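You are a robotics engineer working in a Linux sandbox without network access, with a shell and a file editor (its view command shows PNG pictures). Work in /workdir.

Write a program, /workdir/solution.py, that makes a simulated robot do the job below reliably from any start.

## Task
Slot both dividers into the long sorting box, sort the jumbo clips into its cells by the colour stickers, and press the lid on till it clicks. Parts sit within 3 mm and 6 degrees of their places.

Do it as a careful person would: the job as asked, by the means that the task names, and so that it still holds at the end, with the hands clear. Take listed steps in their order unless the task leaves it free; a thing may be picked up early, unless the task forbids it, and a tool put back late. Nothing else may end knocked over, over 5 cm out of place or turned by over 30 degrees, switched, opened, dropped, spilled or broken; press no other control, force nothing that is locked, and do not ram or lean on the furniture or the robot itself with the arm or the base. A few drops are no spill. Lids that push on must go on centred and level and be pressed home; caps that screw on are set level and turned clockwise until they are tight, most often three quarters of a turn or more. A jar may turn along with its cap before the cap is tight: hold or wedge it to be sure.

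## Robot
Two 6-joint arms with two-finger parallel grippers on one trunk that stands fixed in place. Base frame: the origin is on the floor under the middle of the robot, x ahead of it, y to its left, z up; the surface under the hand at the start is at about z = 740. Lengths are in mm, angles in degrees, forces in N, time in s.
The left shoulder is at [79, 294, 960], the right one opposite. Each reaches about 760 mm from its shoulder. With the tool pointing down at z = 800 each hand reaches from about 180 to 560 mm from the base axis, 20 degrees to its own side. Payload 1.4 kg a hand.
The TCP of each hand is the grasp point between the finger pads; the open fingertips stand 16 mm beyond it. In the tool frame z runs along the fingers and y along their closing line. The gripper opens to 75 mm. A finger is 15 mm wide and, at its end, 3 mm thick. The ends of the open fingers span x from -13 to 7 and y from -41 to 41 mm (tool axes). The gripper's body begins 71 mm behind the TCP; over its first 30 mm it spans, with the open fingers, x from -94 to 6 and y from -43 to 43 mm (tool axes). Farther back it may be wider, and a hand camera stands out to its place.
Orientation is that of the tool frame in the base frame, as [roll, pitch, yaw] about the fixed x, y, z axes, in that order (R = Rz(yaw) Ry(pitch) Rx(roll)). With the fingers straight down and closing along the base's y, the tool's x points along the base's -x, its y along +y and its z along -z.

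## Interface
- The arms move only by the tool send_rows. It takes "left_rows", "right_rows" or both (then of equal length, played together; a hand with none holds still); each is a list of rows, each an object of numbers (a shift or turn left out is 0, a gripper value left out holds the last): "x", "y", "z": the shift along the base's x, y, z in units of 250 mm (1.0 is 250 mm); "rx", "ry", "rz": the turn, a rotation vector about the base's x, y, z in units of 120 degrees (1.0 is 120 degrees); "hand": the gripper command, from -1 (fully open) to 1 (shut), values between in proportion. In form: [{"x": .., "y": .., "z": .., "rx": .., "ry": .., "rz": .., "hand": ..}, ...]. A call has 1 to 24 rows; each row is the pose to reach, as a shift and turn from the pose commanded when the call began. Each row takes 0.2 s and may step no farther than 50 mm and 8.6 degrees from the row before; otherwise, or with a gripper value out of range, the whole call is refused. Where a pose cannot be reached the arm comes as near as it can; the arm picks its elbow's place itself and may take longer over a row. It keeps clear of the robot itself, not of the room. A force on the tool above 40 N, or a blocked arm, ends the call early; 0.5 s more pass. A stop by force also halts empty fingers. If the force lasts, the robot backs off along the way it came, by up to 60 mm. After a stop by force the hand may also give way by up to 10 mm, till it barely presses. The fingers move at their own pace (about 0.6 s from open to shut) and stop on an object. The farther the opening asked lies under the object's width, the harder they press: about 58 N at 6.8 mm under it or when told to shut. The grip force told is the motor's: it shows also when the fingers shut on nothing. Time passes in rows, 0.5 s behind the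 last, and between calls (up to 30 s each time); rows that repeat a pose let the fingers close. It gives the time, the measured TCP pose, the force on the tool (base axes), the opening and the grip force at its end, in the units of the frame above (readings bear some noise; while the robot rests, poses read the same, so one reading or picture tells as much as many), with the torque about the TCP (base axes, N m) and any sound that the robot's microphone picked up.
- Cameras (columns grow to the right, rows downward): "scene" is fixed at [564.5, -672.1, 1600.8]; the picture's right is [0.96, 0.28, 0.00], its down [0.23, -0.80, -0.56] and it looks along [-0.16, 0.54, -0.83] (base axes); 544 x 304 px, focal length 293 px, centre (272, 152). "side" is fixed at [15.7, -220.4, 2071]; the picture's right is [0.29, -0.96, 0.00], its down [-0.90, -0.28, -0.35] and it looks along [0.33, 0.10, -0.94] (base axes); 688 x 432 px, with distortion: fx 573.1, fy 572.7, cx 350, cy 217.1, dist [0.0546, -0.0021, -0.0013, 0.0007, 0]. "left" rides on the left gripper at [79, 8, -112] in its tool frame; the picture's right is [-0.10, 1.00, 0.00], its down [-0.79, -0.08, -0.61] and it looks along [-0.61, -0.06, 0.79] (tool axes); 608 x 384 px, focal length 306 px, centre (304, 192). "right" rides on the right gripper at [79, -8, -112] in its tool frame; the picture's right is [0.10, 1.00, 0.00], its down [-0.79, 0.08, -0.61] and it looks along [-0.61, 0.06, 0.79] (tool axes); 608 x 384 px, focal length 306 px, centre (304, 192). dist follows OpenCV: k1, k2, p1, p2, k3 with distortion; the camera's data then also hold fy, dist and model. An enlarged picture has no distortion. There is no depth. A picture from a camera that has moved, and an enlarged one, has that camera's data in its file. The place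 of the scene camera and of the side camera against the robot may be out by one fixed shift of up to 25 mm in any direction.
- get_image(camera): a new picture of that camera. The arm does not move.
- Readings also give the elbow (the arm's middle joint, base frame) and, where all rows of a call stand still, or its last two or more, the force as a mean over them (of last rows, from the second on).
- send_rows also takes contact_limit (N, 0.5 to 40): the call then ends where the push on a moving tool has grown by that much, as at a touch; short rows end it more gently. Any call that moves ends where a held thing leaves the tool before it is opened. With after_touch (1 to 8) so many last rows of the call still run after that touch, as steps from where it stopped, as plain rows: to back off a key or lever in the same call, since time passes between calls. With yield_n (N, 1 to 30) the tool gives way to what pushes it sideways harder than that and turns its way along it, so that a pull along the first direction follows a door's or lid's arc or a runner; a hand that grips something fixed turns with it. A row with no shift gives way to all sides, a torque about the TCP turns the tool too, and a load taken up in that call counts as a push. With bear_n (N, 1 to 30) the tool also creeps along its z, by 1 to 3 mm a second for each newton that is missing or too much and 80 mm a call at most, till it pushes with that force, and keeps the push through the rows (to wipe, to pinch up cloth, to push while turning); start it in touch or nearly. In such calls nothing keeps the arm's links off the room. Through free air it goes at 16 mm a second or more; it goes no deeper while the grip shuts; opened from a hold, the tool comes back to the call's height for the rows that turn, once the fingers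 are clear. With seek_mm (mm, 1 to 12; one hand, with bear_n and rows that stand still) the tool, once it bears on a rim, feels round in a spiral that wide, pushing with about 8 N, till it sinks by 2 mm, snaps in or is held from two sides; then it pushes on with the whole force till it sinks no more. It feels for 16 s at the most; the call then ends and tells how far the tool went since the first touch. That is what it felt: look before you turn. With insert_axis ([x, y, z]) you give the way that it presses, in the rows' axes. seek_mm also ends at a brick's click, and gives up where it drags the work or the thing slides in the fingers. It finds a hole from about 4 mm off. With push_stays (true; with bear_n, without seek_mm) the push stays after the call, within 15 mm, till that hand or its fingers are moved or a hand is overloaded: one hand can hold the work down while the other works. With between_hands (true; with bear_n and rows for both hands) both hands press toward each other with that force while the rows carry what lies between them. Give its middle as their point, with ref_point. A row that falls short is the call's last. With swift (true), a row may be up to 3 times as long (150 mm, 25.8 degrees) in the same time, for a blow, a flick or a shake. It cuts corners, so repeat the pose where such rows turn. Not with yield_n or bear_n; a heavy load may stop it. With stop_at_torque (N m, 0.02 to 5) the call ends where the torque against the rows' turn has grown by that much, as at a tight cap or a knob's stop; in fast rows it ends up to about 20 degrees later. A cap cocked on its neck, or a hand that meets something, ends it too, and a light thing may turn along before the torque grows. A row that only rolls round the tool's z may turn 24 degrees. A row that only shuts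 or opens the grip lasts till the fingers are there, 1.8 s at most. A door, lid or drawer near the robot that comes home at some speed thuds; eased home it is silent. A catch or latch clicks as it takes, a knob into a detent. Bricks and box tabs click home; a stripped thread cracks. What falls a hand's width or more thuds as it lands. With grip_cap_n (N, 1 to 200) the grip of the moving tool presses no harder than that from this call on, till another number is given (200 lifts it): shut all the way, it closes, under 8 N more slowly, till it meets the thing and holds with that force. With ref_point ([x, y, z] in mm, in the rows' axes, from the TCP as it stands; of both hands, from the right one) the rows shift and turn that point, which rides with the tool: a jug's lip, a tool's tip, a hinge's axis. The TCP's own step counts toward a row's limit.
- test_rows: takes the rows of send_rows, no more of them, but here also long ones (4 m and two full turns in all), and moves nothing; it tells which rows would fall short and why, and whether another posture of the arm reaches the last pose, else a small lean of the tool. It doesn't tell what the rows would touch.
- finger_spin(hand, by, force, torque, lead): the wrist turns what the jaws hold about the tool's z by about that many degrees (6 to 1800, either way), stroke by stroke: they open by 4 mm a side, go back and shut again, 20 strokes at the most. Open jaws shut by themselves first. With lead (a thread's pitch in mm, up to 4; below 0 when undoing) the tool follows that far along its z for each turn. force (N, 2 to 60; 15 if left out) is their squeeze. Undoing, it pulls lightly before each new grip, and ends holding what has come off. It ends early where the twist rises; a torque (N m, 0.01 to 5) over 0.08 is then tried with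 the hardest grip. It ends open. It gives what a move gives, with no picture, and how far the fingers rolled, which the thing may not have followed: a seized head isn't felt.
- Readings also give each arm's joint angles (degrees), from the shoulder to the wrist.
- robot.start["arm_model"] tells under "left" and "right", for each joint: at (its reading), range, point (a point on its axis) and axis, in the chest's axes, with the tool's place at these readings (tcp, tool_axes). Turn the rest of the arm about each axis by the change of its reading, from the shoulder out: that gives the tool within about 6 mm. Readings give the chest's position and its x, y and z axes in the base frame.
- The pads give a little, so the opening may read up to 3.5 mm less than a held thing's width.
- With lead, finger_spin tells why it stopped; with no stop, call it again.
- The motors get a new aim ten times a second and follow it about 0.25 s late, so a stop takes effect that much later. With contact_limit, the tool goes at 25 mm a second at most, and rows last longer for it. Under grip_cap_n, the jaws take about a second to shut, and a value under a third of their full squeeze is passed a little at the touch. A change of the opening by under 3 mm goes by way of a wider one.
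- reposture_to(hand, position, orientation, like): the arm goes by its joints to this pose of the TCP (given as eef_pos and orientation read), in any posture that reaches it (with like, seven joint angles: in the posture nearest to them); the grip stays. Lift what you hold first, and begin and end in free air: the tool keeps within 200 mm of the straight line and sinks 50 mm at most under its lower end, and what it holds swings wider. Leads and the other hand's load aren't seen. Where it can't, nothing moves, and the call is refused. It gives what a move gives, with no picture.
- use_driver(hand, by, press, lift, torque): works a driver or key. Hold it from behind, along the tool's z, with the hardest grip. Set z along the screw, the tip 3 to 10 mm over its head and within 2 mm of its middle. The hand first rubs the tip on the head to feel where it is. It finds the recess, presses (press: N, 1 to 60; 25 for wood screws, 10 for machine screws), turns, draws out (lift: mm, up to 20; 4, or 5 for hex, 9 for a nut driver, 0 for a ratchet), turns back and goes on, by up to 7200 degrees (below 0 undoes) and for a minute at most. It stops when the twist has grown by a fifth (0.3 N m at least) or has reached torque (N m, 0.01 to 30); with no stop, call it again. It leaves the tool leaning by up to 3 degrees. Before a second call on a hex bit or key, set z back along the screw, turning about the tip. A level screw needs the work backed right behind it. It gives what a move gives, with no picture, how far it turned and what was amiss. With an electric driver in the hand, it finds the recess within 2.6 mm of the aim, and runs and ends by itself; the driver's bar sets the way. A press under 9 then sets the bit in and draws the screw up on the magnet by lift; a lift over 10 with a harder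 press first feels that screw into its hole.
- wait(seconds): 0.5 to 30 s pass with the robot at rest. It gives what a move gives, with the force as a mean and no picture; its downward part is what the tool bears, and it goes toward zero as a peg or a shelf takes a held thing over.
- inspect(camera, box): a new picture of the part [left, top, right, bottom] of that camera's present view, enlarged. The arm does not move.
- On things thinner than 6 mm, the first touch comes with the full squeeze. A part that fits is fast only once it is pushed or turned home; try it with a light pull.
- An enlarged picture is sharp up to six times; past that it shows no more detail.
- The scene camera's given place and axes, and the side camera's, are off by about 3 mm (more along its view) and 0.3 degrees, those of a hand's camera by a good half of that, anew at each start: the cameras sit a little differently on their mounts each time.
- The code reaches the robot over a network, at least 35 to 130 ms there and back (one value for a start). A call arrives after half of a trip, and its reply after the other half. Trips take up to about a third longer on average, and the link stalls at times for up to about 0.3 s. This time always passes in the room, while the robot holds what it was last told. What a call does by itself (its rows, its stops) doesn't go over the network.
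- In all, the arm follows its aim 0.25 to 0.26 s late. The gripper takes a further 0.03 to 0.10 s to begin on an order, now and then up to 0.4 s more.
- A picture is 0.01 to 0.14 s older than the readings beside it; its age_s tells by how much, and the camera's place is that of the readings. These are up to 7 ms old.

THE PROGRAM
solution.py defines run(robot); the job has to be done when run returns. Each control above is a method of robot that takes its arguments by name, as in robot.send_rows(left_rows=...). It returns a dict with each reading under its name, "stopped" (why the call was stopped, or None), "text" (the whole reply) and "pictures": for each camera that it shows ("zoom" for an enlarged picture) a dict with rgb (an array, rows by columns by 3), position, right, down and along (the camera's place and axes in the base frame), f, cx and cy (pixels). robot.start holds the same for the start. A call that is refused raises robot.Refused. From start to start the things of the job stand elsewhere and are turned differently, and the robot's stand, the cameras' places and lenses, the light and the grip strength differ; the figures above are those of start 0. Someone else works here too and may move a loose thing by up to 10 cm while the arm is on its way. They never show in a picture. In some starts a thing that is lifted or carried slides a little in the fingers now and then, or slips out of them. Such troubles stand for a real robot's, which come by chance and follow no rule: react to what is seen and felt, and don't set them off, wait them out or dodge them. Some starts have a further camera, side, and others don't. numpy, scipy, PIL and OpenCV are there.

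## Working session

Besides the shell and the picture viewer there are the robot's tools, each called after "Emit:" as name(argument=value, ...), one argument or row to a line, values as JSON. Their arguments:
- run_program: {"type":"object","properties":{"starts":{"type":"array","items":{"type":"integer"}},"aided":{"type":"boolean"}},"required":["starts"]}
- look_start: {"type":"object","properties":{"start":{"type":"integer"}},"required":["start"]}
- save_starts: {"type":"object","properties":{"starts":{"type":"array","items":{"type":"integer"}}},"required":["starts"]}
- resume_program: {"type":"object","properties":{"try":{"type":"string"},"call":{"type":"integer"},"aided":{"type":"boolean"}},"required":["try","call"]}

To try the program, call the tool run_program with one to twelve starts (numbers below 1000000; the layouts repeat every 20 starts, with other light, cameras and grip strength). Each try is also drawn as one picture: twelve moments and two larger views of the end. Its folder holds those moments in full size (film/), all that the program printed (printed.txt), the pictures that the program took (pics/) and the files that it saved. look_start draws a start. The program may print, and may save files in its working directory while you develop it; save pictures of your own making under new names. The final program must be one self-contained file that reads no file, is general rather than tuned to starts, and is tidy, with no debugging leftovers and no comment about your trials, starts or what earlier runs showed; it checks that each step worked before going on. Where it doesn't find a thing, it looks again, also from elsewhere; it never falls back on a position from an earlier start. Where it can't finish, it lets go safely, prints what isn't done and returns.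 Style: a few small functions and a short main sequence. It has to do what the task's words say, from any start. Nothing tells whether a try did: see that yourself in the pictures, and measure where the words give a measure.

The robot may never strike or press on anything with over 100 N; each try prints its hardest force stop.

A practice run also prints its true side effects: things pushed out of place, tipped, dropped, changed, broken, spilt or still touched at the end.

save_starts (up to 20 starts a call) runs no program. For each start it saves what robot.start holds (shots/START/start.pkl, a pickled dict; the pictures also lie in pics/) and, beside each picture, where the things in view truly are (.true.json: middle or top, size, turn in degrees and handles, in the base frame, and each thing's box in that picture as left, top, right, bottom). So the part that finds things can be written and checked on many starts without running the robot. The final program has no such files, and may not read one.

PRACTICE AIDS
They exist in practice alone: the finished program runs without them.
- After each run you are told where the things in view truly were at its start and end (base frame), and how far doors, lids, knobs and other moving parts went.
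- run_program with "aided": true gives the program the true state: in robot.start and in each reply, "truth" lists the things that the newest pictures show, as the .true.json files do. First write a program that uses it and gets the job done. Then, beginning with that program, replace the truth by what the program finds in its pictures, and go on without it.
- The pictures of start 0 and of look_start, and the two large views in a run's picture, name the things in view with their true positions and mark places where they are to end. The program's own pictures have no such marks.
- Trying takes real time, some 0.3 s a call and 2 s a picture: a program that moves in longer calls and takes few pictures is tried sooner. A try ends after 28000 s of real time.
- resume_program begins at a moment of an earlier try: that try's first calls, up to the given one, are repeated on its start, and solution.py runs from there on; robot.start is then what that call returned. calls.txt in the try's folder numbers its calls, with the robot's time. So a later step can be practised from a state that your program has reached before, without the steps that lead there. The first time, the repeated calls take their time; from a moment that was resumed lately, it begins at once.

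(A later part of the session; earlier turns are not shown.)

```bash
cd /workdir && cat src/a_core.py src/b_arm.py
```

```text
from collections import namedtuple
from contextlib import suppress
from itertools import cycle, product

import cv2
import numpy as np
from numpy.linalg import inv, norm
from scipy.ndimage import gaussian_filter1d
from scipy.optimize import least_squares
from scipy.spatial.transform import Rotation

# ---------------------------------------------------------------- poses (4 x 4, mm and degrees)


def pose(x=0, y=0, z=0, rx=0, ry=0, rz=0):
    """The pose with this shift and rotation vector."""
    m = np.eye(4)
    m[:3, :3] = cv2.Rodrigues(np.radians([rx, ry, rz]))[0]
    m[:3, 3] = x, y, z
    return m


def twist(m):
    """Shift and rotation vector of a pose."""
    return np.r_[m[:3, 3], Rotation.from_matrix(m[:3, :3]).as_rotvec(degrees=True)]


def carry(m, points):
    return points @ m[:3, :3].T + m[:3, 3]


def heading(m):
    return np.degrees(np.arctan2(m[1, 0], m[0, 0]))


def level(m, z):
    """The pose laid flat at height z."""
    return pose(m[0, 3], m[1, 3], z, rz=heading(m))


def first(pair):
    return pair[0]


def apart(a, b):
    """Distance between two poses as seen from above."""
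    return norm(a[:2, 3] - b[:2, 3])


# ---------------------------------------------------------------- outlines
# An outline is an array of edge samples: a point, the edge's direction, and the way to its brighter side.


def line(a, b, bright, step=2.0):
    a, b = np.array(a, float), np.array(b, float)
    n = max(2, round(norm(b - a) / step))
    return np.stack(np.broadcast_arrays(a + np.outer(np.arange(n) + .5, b - a) / n, (b - a) / norm(b - a), bright), 1)


def arc(x, y, radius, start=0, end=360, n=40):
    angles = np.radians(start + (end - start) * (np.arange(n) + .5) / n)
    outward = np.c_[np.cos(angles), np.sin(angles), np.zeros(n)]
    return np.stack([[x, y, 0] + radius * outward, np.cross([0, 0, 1], outward), outward], 1)


def cuboid(size, eye):
    """The silhouette of a cuboid whose origin is the middle of its top."""
    half, axes, middle = np.array(size) / 2, np.eye(3), np.array([0, 0, -size[2] / 2])
    edges = []
    for (i, j, k), a, b in product([(0, 1, 2), (1, 2, 0), (2, 0, 1)], (-1, 1), (-1, 1)):
        if (a * (eye - middle)[i] > half[i]) != (b * (eye - middle)[j] > half[j]):
            outward = a * axes[i] + b * axes[j]
            ends = middle + half * [outward - axes[k], outward + axes[k]]
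            edges.append(line(*ends, -outward, size[k] ** .5 / 4))
    return np.vstack(edges)


def wire(path, radius, eye):
    """The edges of a round wire along this path, but for those where it lies against itself."""
    side = np.cross(path[:, 1], eye - path[:, 0])
    side *= radius / norm(side, axis=1)[:, None]
    edges = np.vstack([np.stack([path[:, 0] + s * side, path[:, 1], -s * side], 1) for s in (-1, 1)])
    beyond = (edges[:, 0] - edges[:, 2]) * [1, 1, 0]
    return edges[norm(beyond[:, None] - path[:, 0], axis=2).min(1) > 1.5 * radius]


# A tone turns colours into one or more kinds of brightness; an edge may show in any of them.


def brightest(rgb):
    return [rgb.max(-1)]


def whiteness(rgb):
    return [rgb.min(-1)]


def paleness(rgb):
    return [rgb.min(-1) / 2, -2 * np.ptp(rgb, axis=-1)]


def woodiness(rgb):
    return [rgb[..., 0] - rgb[..., 2], rgb[..., 2]]


def contrast(rgb):
    return [sign * rgb[..., channel] for sign in (-1, 1) for channel in (0, 2)]


# outline(eye) is what shows from that place; faint is the least slope of an edge, mm the grain of a search,
# blur the size of the glints that are smoothed away, and clear how far round an edge no stronger one lies.
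Shape = namedtuple('Shape', 'name outline tone faint mm blur clear', defaults=[0, 0])

# ---------------------------------------------------------------- finding shapes in a picture


class View:
    """A picture with its camera's pose; what the gripper hides is NaN."""

    def __init__(self, picture, camera, hulls=()):
        self.rgb = picture['rgb'].astype(np.float32)
        self.f, self.centre = picture['f'], np.array([picture['cx'], picture['cy']]) - .5
        self.camera = camera
        hidden = np.zeros(self.rgb.shape[:2], np.uint8)
        for hull in hulls:
            cv2.fillConvexPoly(hidden, cv2.convexHull(self.project(hull).round().astype(np.int32)), 1)
        self.rgb[hidden > 0] = np.nan

    def project(self, points):
        p = carry(inv(self.camera), points)
        return p[..., :2] / np.maximum(p[..., 2:], 1) * self.f + self.centre

    def sample(self, pixels):
        return cv2.remap(self.rgb, pixels.astype(np.float32), None, cv2.INTER_LINEAR, borderValue=(np.nan,) * 3)

    def colours(self, at, points):
        """The colours at those of a thing's points that show."""
        colours = self.sample(self.project(carry(at, points))[None])[0]
        colours = colours[np.isfinite(colours[:, 0])]
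        return colours + 1 if len(colours) else np.ones((1, 3))

    def colour(self, at, points):
        return np.median(self.colours(at, points), 0)

    def flatten(self, plane, half, mm):
        """The square of that plane round its origin, seen straight on, at mm to the pixel."""
        x, y = np.meshgrid(*[np.arange(-half, half + 1) * mm] * 2)
        return self.sample(self.project(carry(plane, np.dstack([x, y, 0 * x]))))


def edge_maps(grey, faint):
    """For 16 directions, how clear an edge near every second pixel gets brighter that way (0 to 1)."""
    grey = cv2.GaussianBlur(grey, (5, 5), .8)
    gx, gy = cv2.Sobel(grey, -1, 1, 0, scale=1 / 8), cv2.Sobel(grey, -1, 0, 1, scale=1 / 8)
    size = np.hypot(gx, gy) + 1e-6
    clear = size ** 2 / (size ** 2 + faint ** 2)
    maps = []
    for a in np.arange(16, dtype=np.float32) * np.pi / 8:
        one = np.nan_to_num(clear * np.clip((gx * np.cos(a) + gy * np.sin(a)) / size * 9 - 7.8, 0, 1), nan=.3)
        maps.append(cv2.GaussianBlur(cv2.dilate(one, np.ones((3, 3), np.uint8)), (0, 0), .67)[::2, ::2])
    return maps


def search(view, shape, plane, radius, turns, count=1):
    """The best matches (score, pose) of a shape that lies within radius of the plane's origin."""
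    eye, mm = (inv(plane) @ view.camera)[:3, 3], shape.mm
    outlines = [carry(pose(rz=turn), shape.outline(carry(pose(rz=-turn), eye))[::2]) for turn in turns]
    places = [eye + (o[:, 0] - eye) * eye[2] / (eye[2] - o[:, 0, 2:]) for o in outlines]
    places = [np.round(place[:, :2] / mm).astype(int) for place in places]
    span, rim = int(radius / mm), max(abs(p).max() for p in places) + 1
    flat = view.flatten(plane, 2 * (span + rim), mm / 2)
    maps = np.max([edge_maps(grey, shape.faint * 2) for grey in shape.tone(flat)], 0)
    n = 2 * span + 1
    best, turned = np.zeros((n, n), np.float32), np.zeros((n, n))
    for turn, outline, place in zip(turns, outlines, places):
        ways = np.round(np.arctan2(outline[:, 2, 1], outline[:, 2, 0]) * 8 / np.pi).astype(int) % 16
        score = sum(maps[way, y:y + n, x:x + n] for way, (x, y) in zip(ways, place + rim)) / len(outline)
        turned[score > best] = turn
        best = np.maximum(best, score)
    found = []
    for _ in range(count):
        y, x = np.unravel_index(best.argmax(), best.shape)
        found.append((float(best[y, x]), plane @ pose((x - span) * mm, (y - span) * mm, rz=turned[y, x])))
        cv2.circle(best, (int(x), int(y)), int(12 / mm), 0, -1)
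    return found


def find_edges(view, shape, outline, at, reach):
    """For each sample: the pixel of the best edge within reach, its normal in mm per pixel, if seen, if found."""
    points = carry(at, outline[:, 0])
    pixels = view.project(points)
    along, bright = (view.project(carry(at, outline[:, 0] + .1 * outline[:, k])) - pixels for k in (1, 2))
    along /= norm(along, axis=1)[:, None] + 1e-9
    normal = along[:, ::-1] * [1, -1]
    normal *= np.sign((normal * bright).sum(1))[:, None]
    scale = view.f / np.maximum(carry(inv(view.camera), points)[:, 2], 20)
    sigma = max(1.5, 2 * shape.blur * np.median(scale))
    steps = np.arange(-(n := int(2 * reach * np.median(scale) + 2 * sigma) + 4), n + 1) / 2
    rays = pixels[:, None] + steps[:, None] * normal[:, None]
    profiles = shape.tone(np.mean([view.sample(rays + k * along[:, None]) for k in (-1.5, -.5, .5, 1.5)], 0))
    slope = 2 * gaussian_filter1d(profiles, sigma, order=1, truncate=2.7).max(0)
    seen = np.isfinite(slope[:, n])
    slope = np.nan_to_num(slope, nan=np.inf)
    peaks = (slope > np.roll(slope, 1, 1).clip(shape.faint)) & (slope >= np.roll(slope, -1, 1)) & np.isfinite(slope)
    merit = np.sqrt(np.where(peaks, slope, 0)) * (1 - .6 * (2 * steps / n) ** 2)
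    i, k = np.arange(len(points)), merit[:, 3:-3].argmax(1) + 3
    found = seen & peaks[i, k]
    before, peak, after = (np.where(found, slope[i, k + d], 1 - abs(d)) for d in (-1, 0, 1))
    offset = steps[k] + (after - before) / (2 * peak - before - after) / 4
    return pixels + offset[:, None] * normal, normal / scale[:, None], seen, found


def fit(view, shape, guess, slack, reaches=(3, 1.5, .6)):
    """Fits a pose to the picture's edges; slack is how far each of its six values may be off the guess.

    Gives the pose and, for each sample, 1 if it lies on an edge, 0 if not and NaN if it is hidden."""
    change, prior = np.zeros(6), np.diag(1 / np.square(slack, dtype=float))
    for reach in reaches:
        at = guess @ pose(*change)
        outline = shape.outline((inv(at) @ view.camera)[:3, 3])
        pixels, normal, seen, found = find_edges(view, shape, outline, at, max(reach, shape.clear))
        pixel = np.median(norm(normal, axis=1))

        def misses(c):
            return ((view.project(carry(guess @ pose(*c), outline[:, 0])) - pixels) * normal).sum(1)

        for soft in np.geomspace(reach / 2, max(.3 * pixel, reach / 8), 7):
            miss = misses(change)
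            jacobian = np.stack([misses(change + d) - miss for d in np.eye(6) / 100], 1) * 100
            weighted = jacobian.T * found / (1 + (miss / soft) ** 2) ** 2 / (1.5 * soft) ** 2
            change -= np.linalg.solve(weighted @ jacobian + prior, weighted @ miss + prior @ change)
    close = abs(misses(change)) < max(.3, shape.blur, .7 * pixel)
    return guess @ pose(*change), np.where(seen, found & close, np.nan)


def support(hits, least=.4):
    """The share of the visible samples that lie on an edge; at least this share counts as visible."""
    return np.nansum(hits) / max(least * len(hits), np.isfinite(hits).sum())


# ---------------------------------------------------------------- one arm with its camera

TABLE = 740.0
TIP = 16.0                                          # from the TCP to the fingertips
DOWN = pose(ry=180)                                 # fingers down, camera toward the robot
FRICTION = np.array([.2, .85, .45, .4, .3, .45])    # degrees by which each joint trails its command
WAY = np.array([1, 1, 1, -1, 1, 1])                 # the way each joint turns as the hand settles
JOINTS = [0, 1, 3, 4, 5, 6]                         # the entries of the joint readings that move
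BEAM = np.array([(0, 0, 825), (120, 416, 18)])      # middle and half size of the beam that bears the shoulders
HAND = np.array([(x, s * y, z, radius) for s in (-1, 1)     # balls round the gripper and its camera
                 for x, y, z, radius in [(-78, 38, -62, 73), (0, 53, -50, 56), (104, 8, -130, 40)]])


def finger_outline(opening):
    edges = [((7, 2.9, 13), (7, 7.45, -12), (0, 1, 0), 2), ((7, 10.65, -20), (7, 19.85, -42), (0, 1, 0), 3),
             ((6.5, .6, 15.5), (6.5, 2.4, 15.5), (1, 0, 1), .25), ((4, .15, 16), (-5, .15, 16), (0, 0, 1), 1),
             ((-8.85, .1, 12), (-46.1, 1.4, -30), (-1, 0, 0), 4)]
    finger = np.vstack([line(*edge) for edge in edges])
    finger[:, 0, 1] += opening / 2
    return np.vstack([finger, finger * [1, -1, 1]])


def gripper_hulls(opening):
    """Convex pieces, in the tool frame, that cover the fingers and the body with a little to spare."""
    cuts = [np.array([[x, opening / 2 + y, z] for x in (7.6, back) for y in (-.6, outer)])
            for z, back, outer in ((16.4, -7, 3.3), (-15, -35, 9), (-52, -68, 26), (-95, -95, 28))]
    finger = [np.vstack(cuts[i:i + 2]) for i in range(3)]
    body = np.array([[x, y, z] for x in (8, -95) for y in (-58, 58) for z in (-62, -95)])
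    return finger + [piece * [1, -1, 1] for piece in finger] + [body]


class Trouble(Exception):
    """A step did not work."""


class Arm:
    """Moves one hand to true poses. Its joint offsets and camera mount are learnt from its own pictures."""

    def __init__(self, robot, side):
        self.robot, self.side = robot, side
        model, chest = robot.start['arm_model'][side], np.array(robot.start['chest position'])
        self.zero, self.limits, points, axes = (np.array(model[k])[JOINTS] for k in ('at', 'range', 'point', 'axis'))
        self.points, self.axes = points + chest, axes / norm(axes, axis=1)[:, None]
        turn = Rotation.from_matrix(np.transpose(model['tool_axes'])).as_rotvec(degrees=True)
        self.home = pose(*(model['tcp'] + chest), *turn)
        self.offsets, self.origin = np.zeros(6), np.zeros(3)
        self.sounds, self.view, self.load = '', None, None
        self.read(robot.start)
        self.aim = self.joints
        self.lens = lens = robot.start['pictures'][side]
        turn = Rotation.from_matrix(np.transpose([lens[k] for k in ('right', 'down', 'along')]))
        self.mount = inv(self.tool) @ pose(*lens['position'], *turn.as_rotvec(degrees=True))

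    def chain(self, joints):
        """The displacement of each link from where it was at the start."""
        links = [np.eye(4)]
        for axis, point, angle in zip(self.axes, self.points, joints - self.zero):
            step = pose(0, 0, 0, *axis * angle)
            step[:3, 3] = point - step[:3, :3] @ point
            links.append(links[-1] @ step)
        return np.array(links[1:])

    def forward(self, joints):
        return self.chain(joints)[-1] @ self.home

    def solve(self, target, joints=(10, 40, 80, 55, 90, 0)):
        """The joint angles that give this pose, or None."""
        for _ in range(25):
            links = self.chain(joints)
            tool = links[-1] @ self.home
            miss = np.r_[target[:3, 3] - tool[:3, 3], twist(target @ inv(tool))[3:]]
            if abs(miss).max() < .002:
                return np.r_[joints[:5], (joints[5] + 180) % 360 - 180]
            axes, points = (np.einsum('kij,kj->ki', links[:, :3, :3], v) for v in (self.axes, self.points))
            rates = np.c_[np.radians(np.cross(axes, tool[:3, 3] - points - links[:, :3, 3])), axes]
            step = np.linalg.solve(rates @ rates.T + 1e-4 * np.eye(6), rates @ miss)
            joints = joints + step * min(1, 25 / abs(step).max())
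        return None

    def room(self, target):
        """Degrees left at this pose to a joint's limit, to a straight elbow or to the robot's own body."""
        joints = self.solve(target)
        if joints is None:
            return -99
        joints = joints - self.offsets
        balls = carry(self.forward(joints), HAND[:, :3]) - self.origin
        gaps = norm((abs(balls - BEAM[0]) - BEAM[1]).clip(0), axis=1) - HAND[:, 3]
        return min(*(joints - self.limits[:, 0]), *(self.limits[:, 1] - joints), (joints[2] - 17) / 4, *gaps / 2)

    @property
    def tool(self):
        return self.forward(self.joints + self.offsets)

    def read(self, reply):
        turn = Rotation.from_euler('xyz', reply[self.side + '_orientation'], degrees=True).as_rotvec(degrees=True)
        rough = np.array(reply[self.side + '_joint angles'])[JOINTS]
        fine = self.solve(pose(*self.origin + reply[self.side + '_eef_pos'], *turn), rough)
        self.joints = rough if fine is None else fine
        self.opening, self.squeeze = reply[self.side + '_opening'], reply[self.side + '_grasp_force']
        self.sounds += ''.join(text for text in reply['text'].splitlines() if text.startswith('heard'))

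    def call(self, control, **arguments):
        try:
            return getattr(self.robot, control)(**arguments)
        except self.robot.Refused as refusal:
            raise Trouble(f'{control} was refused: {refusal}') from refusal

    def send(self, poses, opening=None, **options):
        """Commands these poses, one to a row."""
        hand = {} if opening is None else {'hand': float(np.clip(1 - opening / 37.5, -1, 1))}
        for i in range(0, len(poses), 20):
            begin, part = self.forward(self.aim), poses[i:i + 20]
            rows = [np.r_[(m[:3, 3] - begin[:3, 3]) / 250, twist(m @ inv(begin))[3:] / 120].tolist() for m in part]
            rows = [dict(zip(('x', 'y', 'z', 'rx', 'ry', 'rz'), row), **hand) for row in rows]
            reply = self.call('send_rows', **{self.side + '_rows': rows}, **options)
            self.read(reply)
            aim = self.solve(part[-1], self.joints)
            self.aim = self.joints if aim is None or reply['stopped'] else aim
            if reply['stopped']:
                raise Trouble(f'the {self.side} arm was stopped: {reply["stopped"]}')

    def ramp(self, begin, end, rows):
        """Poses along a straight line between joint angles, with the height kept from sagging."""
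        poses = [self.forward(joints) for joints in np.linspace(begin, end, rows + 1)]
        for m, z in zip(poses, np.linspace(poses[0][2, 3], poses[-1][2, 3], rows + 1)):
            m[2, 3] = z
        return poses[1:]

    def paced(self, begin, end, step):
        """A ramp with rows of at most step mm and 7.5 degrees."""
        trial = [self.forward(begin)] + self.ramp(begin, end, 6)
        rows = 6 * max(max(norm(d[:3]) / step, norm(d[3:]) / 7.5) for d in map(twist, inv(trial[:-1]) @ trial[1:]))
        return self.ramp(begin, end, int(rows) + 1)

    def angles(self, target):
        if self.room(target) < -2:
            raise Trouble(f'the {self.side} arm cannot reach {target[:3, 3].round()}')
        return self.solve(target) - self.offsets

    def move(self, *targets, opening=None, step=35.0, **options):
        """Goes through these poses at step mm to the row, each joint led by its friction."""
        poses, joints, aim = [], self.joints, self.aim
        for target in targets:
            goal = self.angles(target)
            lead = FRICTION * np.clip((goal - joints) / .1, -1, 1)
            poses += self.paced(aim, joints + lead, 25) + self.paced(joints + lead, goal + lead, step)
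            joints, aim = goal, goal + lead
        self.send(poses, opening, **options)
        if norm(twist(inv(self.tool) @ targets[-1]) * [1, 1, 1, 3, 3, 3]) > 25:
            self.aim = self.joints
            raise Trouble(f'the {self.side} arm fell short')

    def settle(self, target, gain, opening=None):
        """Comes to rest at a near pose, always from the same side, so that friction and play repeat.

        This share of the miss is learnt for the next moves."""
        above, goal = self.angles(pose(z=3) @ target), self.angles(target)
        back, lead = above - WAY * (FRICTION + .7), WAY * FRICTION
        self.send(self.ramp(self.aim, back, 1 + int(abs(back - self.aim).max() / 3)) + [self.forward(back)]
                  + self.ramp(back, above + lead, 3) + self.ramp(above + lead, goal + lead, 2), opening)
        self.aim = self.aim + gain * np.clip(self.joints - goal, -.8, .8)

    def slide(self, *shifts, step=2.0, **options):
        """Shifts the commanded pose in straight lines through these offsets."""
        path = [np.zeros(3)]
        for shift in shifts:
            path += list(np.linspace(path[-1], shift, 2 + int(norm(shift - path[-1]) / step))[1:])
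        self.send([pose(*shift) @ self.forward(self.aim) for shift in path[1:]], **options)

    def grip(self, opening, **options):
        self.send([self.forward(self.aim)], opening, **options)

    def calibrate(self, sightings, height):
        """Learns the joint offsets from (joint angles, pose in the tool frame) of one level thing at this height."""
        def places(offsets):
            return [self.forward(joints + offsets) @ seen for joints, seen in sightings]

        def misses(x):
            return np.r_[x[:6] / 3, np.ravel([twist(inv(guess @ pose(x[6], x[7], rz=x[8])) @ m) / [1, 1, .7, .2, .2, .2]
                                              for m in places(x[:6])])]

        guess = level(places(self.offsets)[-1], height)
        result = least_squares(misses, np.r_[self.offsets, 0, 0, 0], loss='soft_l1')
        dbg('residual', abs(result.fun).max())
        if abs(result.fun).max() > 8:
            raise Trouble('the views do not agree')
        self.offsets = result.x[:6]
        return places(self.offsets)[-1]

    def displace(self, shift):
        """Shifts all that this arm takes for true, to make it agree with the other."""
        self.origin, self.points, self.home = self.origin + shift, self.points + shift, pose(*shift) @ self.home

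    def look(self, points=None, masked=True):
        """A new view from this hand, enlarged as far as these points stay in it."""
        camera = self.tool @ self.mount
        if points is None:
            picture = self.call('get_image', camera=self.side)['pictures'][self.side]
        else:
            size = np.array(self.lens['rgb'].shape[1::-1])
            pixels = View(self.lens, camera).project(points).clip(0, size)
            half = size * max(1 / 6, *np.ptp(pixels, axis=0) / size) / 2
            middle = ((pixels.min(0) + pixels.max(0)) / 2).clip(half, size - half)
            box = np.r_[middle - half, middle + half].round().astype(int).tolist()
            picture = self.call('inspect', camera=self.side, box=box)['pictures']['zoom']
        self.view = View(picture, camera, [carry(self.tool, hull) for hull in gripper_hulls(self.opening) if masked])
        return self.view

    def find_fingers(self):
        """Corrects the camera's mount by where the open fingers show; tells if they were clear enough."""
        shape = Shape('fingers', lambda eye: finger_outline(self.opening), brightest, 1, 1)
        view = self.look(carry(self.tool, np.array([[7, -52, 28], [7, 52, 28], [7, 0, -30]])), masked=False)
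        fingers, hits = fit(view, shape, self.tool, (4, 4, 4, .1, .1, .1), (6, 3, 1.5, .6))
        if support(hits) > .75:
            self.mount = inv(fingers) @ view.camera
        return support(hits) > .75
```

```bash
cd /workdir && cat src/c_things.py src/d_moves.py src/e_bench.py
```

```text
# ---------------------------------------------------------------- the things of the job

FLOOR, RIM = TABLE + 1.3, 19.7                      # the box's frame lies on its floor; its rim is this far above
CELLS = [(x * 59.85, y * 12.45) for x, y in [(-1, -1), (0, -1), (0, 1), (1, -1), (1, 1)]]
WHITE = 2                                           # the cell whose sticker serves as the measure of white
RINGS = np.vstack([arc(x, y, 10.5) for x, y in CELLS])
CLIP_PATH = np.vstack([line((-11.3, 4.75, 0), (19.5, 4.75, 0), 0), arc(19.5, 0, 4.75, -90, 90, 14),
                       line((19.5, -4.75, 0), (-20.3, -4.75, 0), 0), arc(-20.3, -.83, 3.92, 90, 270, 14),
                       line((-20.3, 3.1, 0), (8.3, 3.1, 0), 0), arc(8.3, 0, 3.1, -90, 90, 10),
                       line((8.3, -3.1, 0), (-9, -3.1, 0), 0)])
CLIP_FACE = np.vstack([CLIP_PATH[:, 0] + np.cross(CLIP_PATH[:, 1], (0, 0, side)) for side in (-.4, 0, .4)])


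def box_outline(eye):
    walls = cuboid((180, 51, 21), eye - [0, 0, RIM])[::2]
    walls[:, 0, 2] += RIM
    return np.vstack([RINGS, walls])


def block_outline(eye):
    """The block's silhouette, the edges of its top and the near lips of its two slots."""
    lips = [line((x + 1.3 * near, -20, 0), (x + 1.3 * near, 20, 0), (near, 0, 0))
            for x in (-25, 25) for near in [np.sign(eye[0] - x)]]
    return np.vstack([cuboid((90, 40, 14), eye)[::2], cuboid((90, 40, .01), np.array([0, 0, 1])), *lips])


def divider_outline(eye):
    """What shows of a divider between the fingers: its top, and the bottom and sides of both legs."""
    near = .75 * np.sign(eye[0])
    edges = [line((-near, -19, -.1), (-near, 19, -.1), (0, 0, -1), 1.3)]
    for s in (-1, 1):
        edges += [line((near, 2.5 * s, -17.9), (near, 22 * s, -17.9), (0, 0, 1), 1.3),
                  line((near, 23.5 * s, -17), (near, 23.5 * s, -9), (0, -s, 0), .6),
                  line((near, 1.3 * s, -17), (near, 1.3 * s, -12), (0, s, 0), 1)]
    return np.vstack(edges)


BOX = Shape('box', box_outline, lambda rgb: brightest(rgb) + whiteness(rgb), 1, 2)
STICKERS = Shape('box', lambda eye: RINGS, brightest, 1, 2)
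BLOCK = Shape('block', block_outline, woodiness, 1, 2)
STANDING = Shape('standing divider', lambda eye: cuboid((1.8, 47, 10), eye), contrast, 1, 1)
DIVIDER = Shape('divider', divider_outline, contrast, 1.5, .7)
FOOT = Shape('foot', lambda eye: line((-.75, -20, -18), (-.75, 20, -18), (1, 0, 0), 1), contrast, 1.5, .7)
CLIP = Shape('clip', lambda eye: wire(CLIP_PATH, .75, eye), brightest, 2, 1, .4)
CLIP_LOOKS = [CLIP] + [CLIP._replace(tone=lambda rgb, c=channel, s=sign: [s * rgb[..., c]], faint=1)
                       for channel in (2, 0, 1) for sign in (-1, 1)]    # for grounds other than the dark mat
MAT = Shape('mat', lambda eye: cuboid((230, 180, 3), eye), lambda rgb: [-rgb.max(-1)], 1, 2)
LID = Shape('lid', lambda eye: cuboid((184, 55, 9), eye), paleness, 1, 2)
LID_ON_BOX = LID._replace(tone=whiteness, clear=4)

FLAT = (5, 5, 3, .4, .4, 5)                         # the slack of a thing that lies level
LOOSE = (8, 8, 10, 5, 5, 5)
ANY_HEIGHT = (5, 5, 8, 1, 1, 5)
HALF_TURN = pose(rz=180)
FLIPS = [np.eye(4), HALF_TURN, pose(rx=180), pose(ry=180)]


def refine(view, shape, guess, slack):
    """The support and pose of a shape that lies all but at the guess."""
    at, hits = fit(view, shape, guess, slack, np.geomspace(2.3 * shape.mm, max(.4, 1.5 * shape.blur), 4))
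    return support(hits), at


def match(view, shape, guess, radius, slack=FLAT, turn=6):
    """The support and pose of the best fit near the guess; a clip may lie either way round and either side up."""
    fits = []
    for look, flip in product(CLIP_LOOKS, FLIPS) if shape is CLIP else [(shape, np.eye(4))]:
        for _, at in [(0, guess @ flip), *search(view, look, guess @ flip, radius, range(-turn, turn + 1, 2), 2)]:
            share, at = refine(view, look, at, slack)
            fits.append((share, at @ flip))
        if max(fits, key=first)[0] > .92:
            break
    return max(fits, key=first)


def see(arm, shape, guess, radius=8, slack=FLAT, least=.6):
    """Looks closely at a thing that should be within radius of the guess, and gives its pose."""
    points = carry(guess, shape.outline(np.array([1, 1, 300]))[:, 0])
    corners = np.array(list(product((-radius - 4, radius + 4), (-radius - 4, radius + 4), [0])))
    view = arm.look(np.vstack(points + corners[:, None]), masked=shape is not DIVIDER)
    share, at = match(view, shape, guess, radius, slack)
    dbg('see', shape.name, share, twist(inv(guess) @ at), at[2, 3])
    if share < least:
        raise Trouble(f'the {shape.name} is not where it was')
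    return at


def around(at, length, width):
    """The corners of a rectangle about this pose."""
    return carry(at, np.array(list(product((-length / 2, length / 2), (-width / 2, width / 2), [0]))))


def disc(x, y, radius):
    return arc(x, y, radius)[:, 0]


def tint(colour, white):
    """What is left of a colour without its grey; all clear tints are brought to full strength."""
    colour = colour / white
    colour = (colour - colour.min()) / colour.max()
    return colour / max(colour.max(), .4)


# ---------------------------------------------------------------- reaching

CRUISE = TABLE + 66                                 # the TCP's height between places


def stance(lean, side=0):
    """The tool's pose with its fingertips at the origin, leaning about the closing line and sideways."""
    return pose(rx=side) @ pose(ry=-lean) @ DOWN @ pose(z=-TIP)


def raised(m):
    return pose(z=max(0, CRUISE - m[2, 3])) @ m


def facing(arm, at, hold):
    """The room that the arm has with this hold on a thing, and the thing's pose turned the better way round."""
    return max(((min(arm.room(m @ hold), arm.room(raised(m @ hold))), m) for m in (at, at @ HALF_TURN)), key=first)


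def reach(arms, places, holds):
    """The first hold with which one of the arms reaches all places, as (arm, hold), or None."""
    return next(((arm, hold) for hold, arm in product(holds, arms)
                 if all(facing(arm, at, hold)[0] > 4 for at in places)), None)


def plan(arms, places, holds):
    if choice := reach(arms, places, holds):
        return choice
    raise Trouble('out of reach')


def travel(arm, target, opening=None):
    stops = [raised(m) for m in (arm.tool, target) if m[2, 3] < CRUISE - 8]
    arm.move(*stops, target, opening=opening)


def rise(arm):
    arm.move(raised(arm.tool), step=12)


def line_up(arm, wanted, height, points, tolerance, opening=None):
    """Settles at a height over the tool pose that wanted() sees, till these tool points are plumb over their places.

    Gives the drop that is left."""
    goal = wanted()
    for attempt in range(14):
        arm.settle(pose(z=height) @ goal, max(.3, .8 / (1 + attempt / 2)), opening)
        goal = wanted()
        miss = carry(arm.tool, np.array(points)) - carry(goal, np.array(points))
        dbg('miss', (miss @ level(goal, 0)[:3, :3]).ravel())
        if norm(miss[:, :2], axis=1).max() < tolerance * (1 + attempt / 14):
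            return miss[:, 2].mean()
    raise Trouble('the hand did not line up')


def overlook(arm, spot, height, roll, size=300):
    """Brings the camera over a spot of the table, with the fingers out of the way, and looks at it."""
    offset = spot[:2, 3] - arm.points[0, :2]
    out = np.clip(norm(offset) - .43 * height, 70, 430 - height / 2)
    slant = np.degrees(np.arctan2(norm(offset) - out, height))
    camera = pose(*arm.points[0, :2], TABLE + height, rz=np.degrees(np.arctan2(offset[1], offset[0]))) @ pose(out)
    travel(arm, camera @ pose(ry=-slant) @ pose(rz=roll) @ pose(ry=21) @ DOWN @ pose(*-arm.mount[:3, 3]))
    return arm.look(disc(*spot[:2, 3], size / 2) + [0, 0, TABLE])


# ---------------------------------------------------------------- what is known of the table

SPOTS = [pose(x, y) for x, y in [(290, 240), (490, 240), (490, 80), (290, 80), (290, -100), (490, -100),
                                 (490, -280), (490, -460), (290, -460), (290, -280)]]
HEIGHTS = {'box': FLOOR, 'block': TABLE + 14, 'mat': TABLE + 3, 'lid': TABLE + 9}


class Bench:
    """The two arms, and where they last saw the things."""

    def __init__(self, robot):
        self.arms = [Arm(robot, side) for side in ('right', 'left')]
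        self.arm, self.views, self.places, self.stickers = None, [], {}, {}
        self.rolls = cycle((0, 0, 25, -25))         # turned anew, the fingers hide other parts of the table
        self.sorted, self.freed = [], []            # the cells that clips went to, and their places on the mat

    @property
    def box(self):
        return self.places['box']

    def use(self, arm):
        """Makes this the working arm and moves any other out of its way."""
        if arm is not self.arm:
            for other in self.arms:
                if other is not arm:
                    side = np.sign(other.points[0, 1])
                    travel(other, pose(z=max(0, CRUISE + 30 - other.tool[2, 3])) @ other.tool)
                    travel(other, pose(250, 470 * side, 950, rz=30 * side) @ DOWN)
        self.arm = arm

    def survey(self):
        """Looks over all of the table that the arms reach; yields each spot and its view while the arm is there."""
        self.use(self.arms[0])
        self.views, roll = [], next(self.rolls)
        for spot in SPOTS:
            self.views.append((spot, overlook(self.arm, spot, 350, roll)))
            yield self.views[-1]

    def plausible(self, view, shape, at):
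        """Tells a thing from other rectangles by its colour and place."""
        if shape is BLOCK:
            red, green, blue = view.colour(at, disc(0, 0, 13))
            return .55 < green / red < .92 and .2 < blue / red < .75
        if shape is LID:
            edge = shape.outline((inv(at) @ view.camera)[:3, 3])
            return apart(at, self.box) > 40 and view.colour(at, edge[:, 0] + edge[:, 2]).min() > 85
        return True

    def matches(self, view, spot, shape):
        """Each (merit, pose) of a large thing near the spot; what is hidden of it lowers the merit."""
        found = []
        for rise_by in (0, -16, 16) if shape is BOX else (0,):
            plane = pose(*spot[:2, 3], HEIGHTS[shape.name] + rise_by)
            for _, guess in search(view, shape, plane, 130, range(0, 360 if shape is BOX else 180, 3), 2):
                at, hits = fit(view, shape, guess, LOOSE if shape is BOX else FLAT, (5, 2, .8))
                if self.plausible(view, shape, at):
                    found.append((np.nan_to_num(hits, nan=.25).mean(), at))
        return found

    def find(self, shape, arm=None):
        """Finds a large thing: where it was last, else where the survey shows it, else by a new survey."""
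        def guesses():
            if shape.name in self.places:
                yield self.places[shape.name]
            for views in (self.views, self.survey(), self.survey()):
                found = [one for spot, view in views for one in self.matches(view, spot, shape)]
                yield from (at for _, at in sorted(found, key=first, reverse=True)[:2])

        for at in guesses():
            self.use(arm or min(self.arms, key=lambda arm: norm(at[:2, 3] - arm.points[0, :2])))
            for roll in (0, 25):
                spot, view = at, overlook(self.arm, at, 300, roll, 380)
                merit, at = max(self.matches(view, spot, shape), key=first, default=(0, at))
                dbg('find', shape.name, merit, twist(at))
                if merit > .62 and apart(spot, at) < 40:
                    self.places[shape.name] = level(at, at[2, 3])
                    return self.places[shape.name]
        raise Trouble(f'the {shape.name} is nowhere to be seen')

    def track(self, shape, radius=10):
        """Looks again, from where the hand is, at a large thing."""
        name = shape.name
        self.places[name] = see(self.arm, shape, level(self.places[name], HEIGHTS[name]), radius, FLAT, .38)
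        return self.places[name]

    def calibrate(self):
        """Each arm learns its camera's mount, its joint offsets and the stickers' colours from views of the box."""
        centres = []
        for arm in self.arms:
            box, sightings, colours, mounted = self.find(BOX, arm), [], [], False
            for height, roll in ((330, 0), (220, -40), (200, 40)):
                overlook(arm, box, height, roll)
                mounted = mounted or arm.find_fingers()
                box = see(arm, BOX, box, 30, LOOSE)
                sightings.append((arm.joints, inv(arm.view.camera) @ box))
                colours.append([arm.view.colour(box, disc(x, y, 6)) for x, y in CELLS])
                box = arm.calibrate([(joints, arm.mount @ seen) for joints, seen in sightings], FLOOR)
            dbg('calibrated', arm.side, mounted, arm.offsets, twist(box), np.median(colours, 0).ravel())
            self.places['box'], self.stickers[arm] = level(box, FLOOR), np.median(colours, 0)
            centres.append(self.box[:3, 3].copy())
        if norm(centres[1] - centres[0]) > 50:
            raise Trouble('the arms do not agree on where the box is')
        self.box[:3, 3] = np.mean(centres, 0)
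        for arm, centre in zip(self.arms, centres):
            arm.displace(self.box[:3, 3] - centre)
        dbg('turns', centres[1] - centres[0], twist(self.box))

    def over_box(self, seat, hold, shape=BOX):
        """Carries the hand over a seat of the box, wherever that has got to; gives the seat as the hand faces it."""
        for attempt in range(2):
            faced = inv(self.box) @ facing(self.arm, self.box @ seat, hold)[1]
            travel(self.arm, raised(self.box @ faced @ hold))
            try:
                self.track(shape, 22)
                return faced
            except Trouble:
                self.find(BOX, self.arm)
        raise Trouble('the box is lost from view')
```

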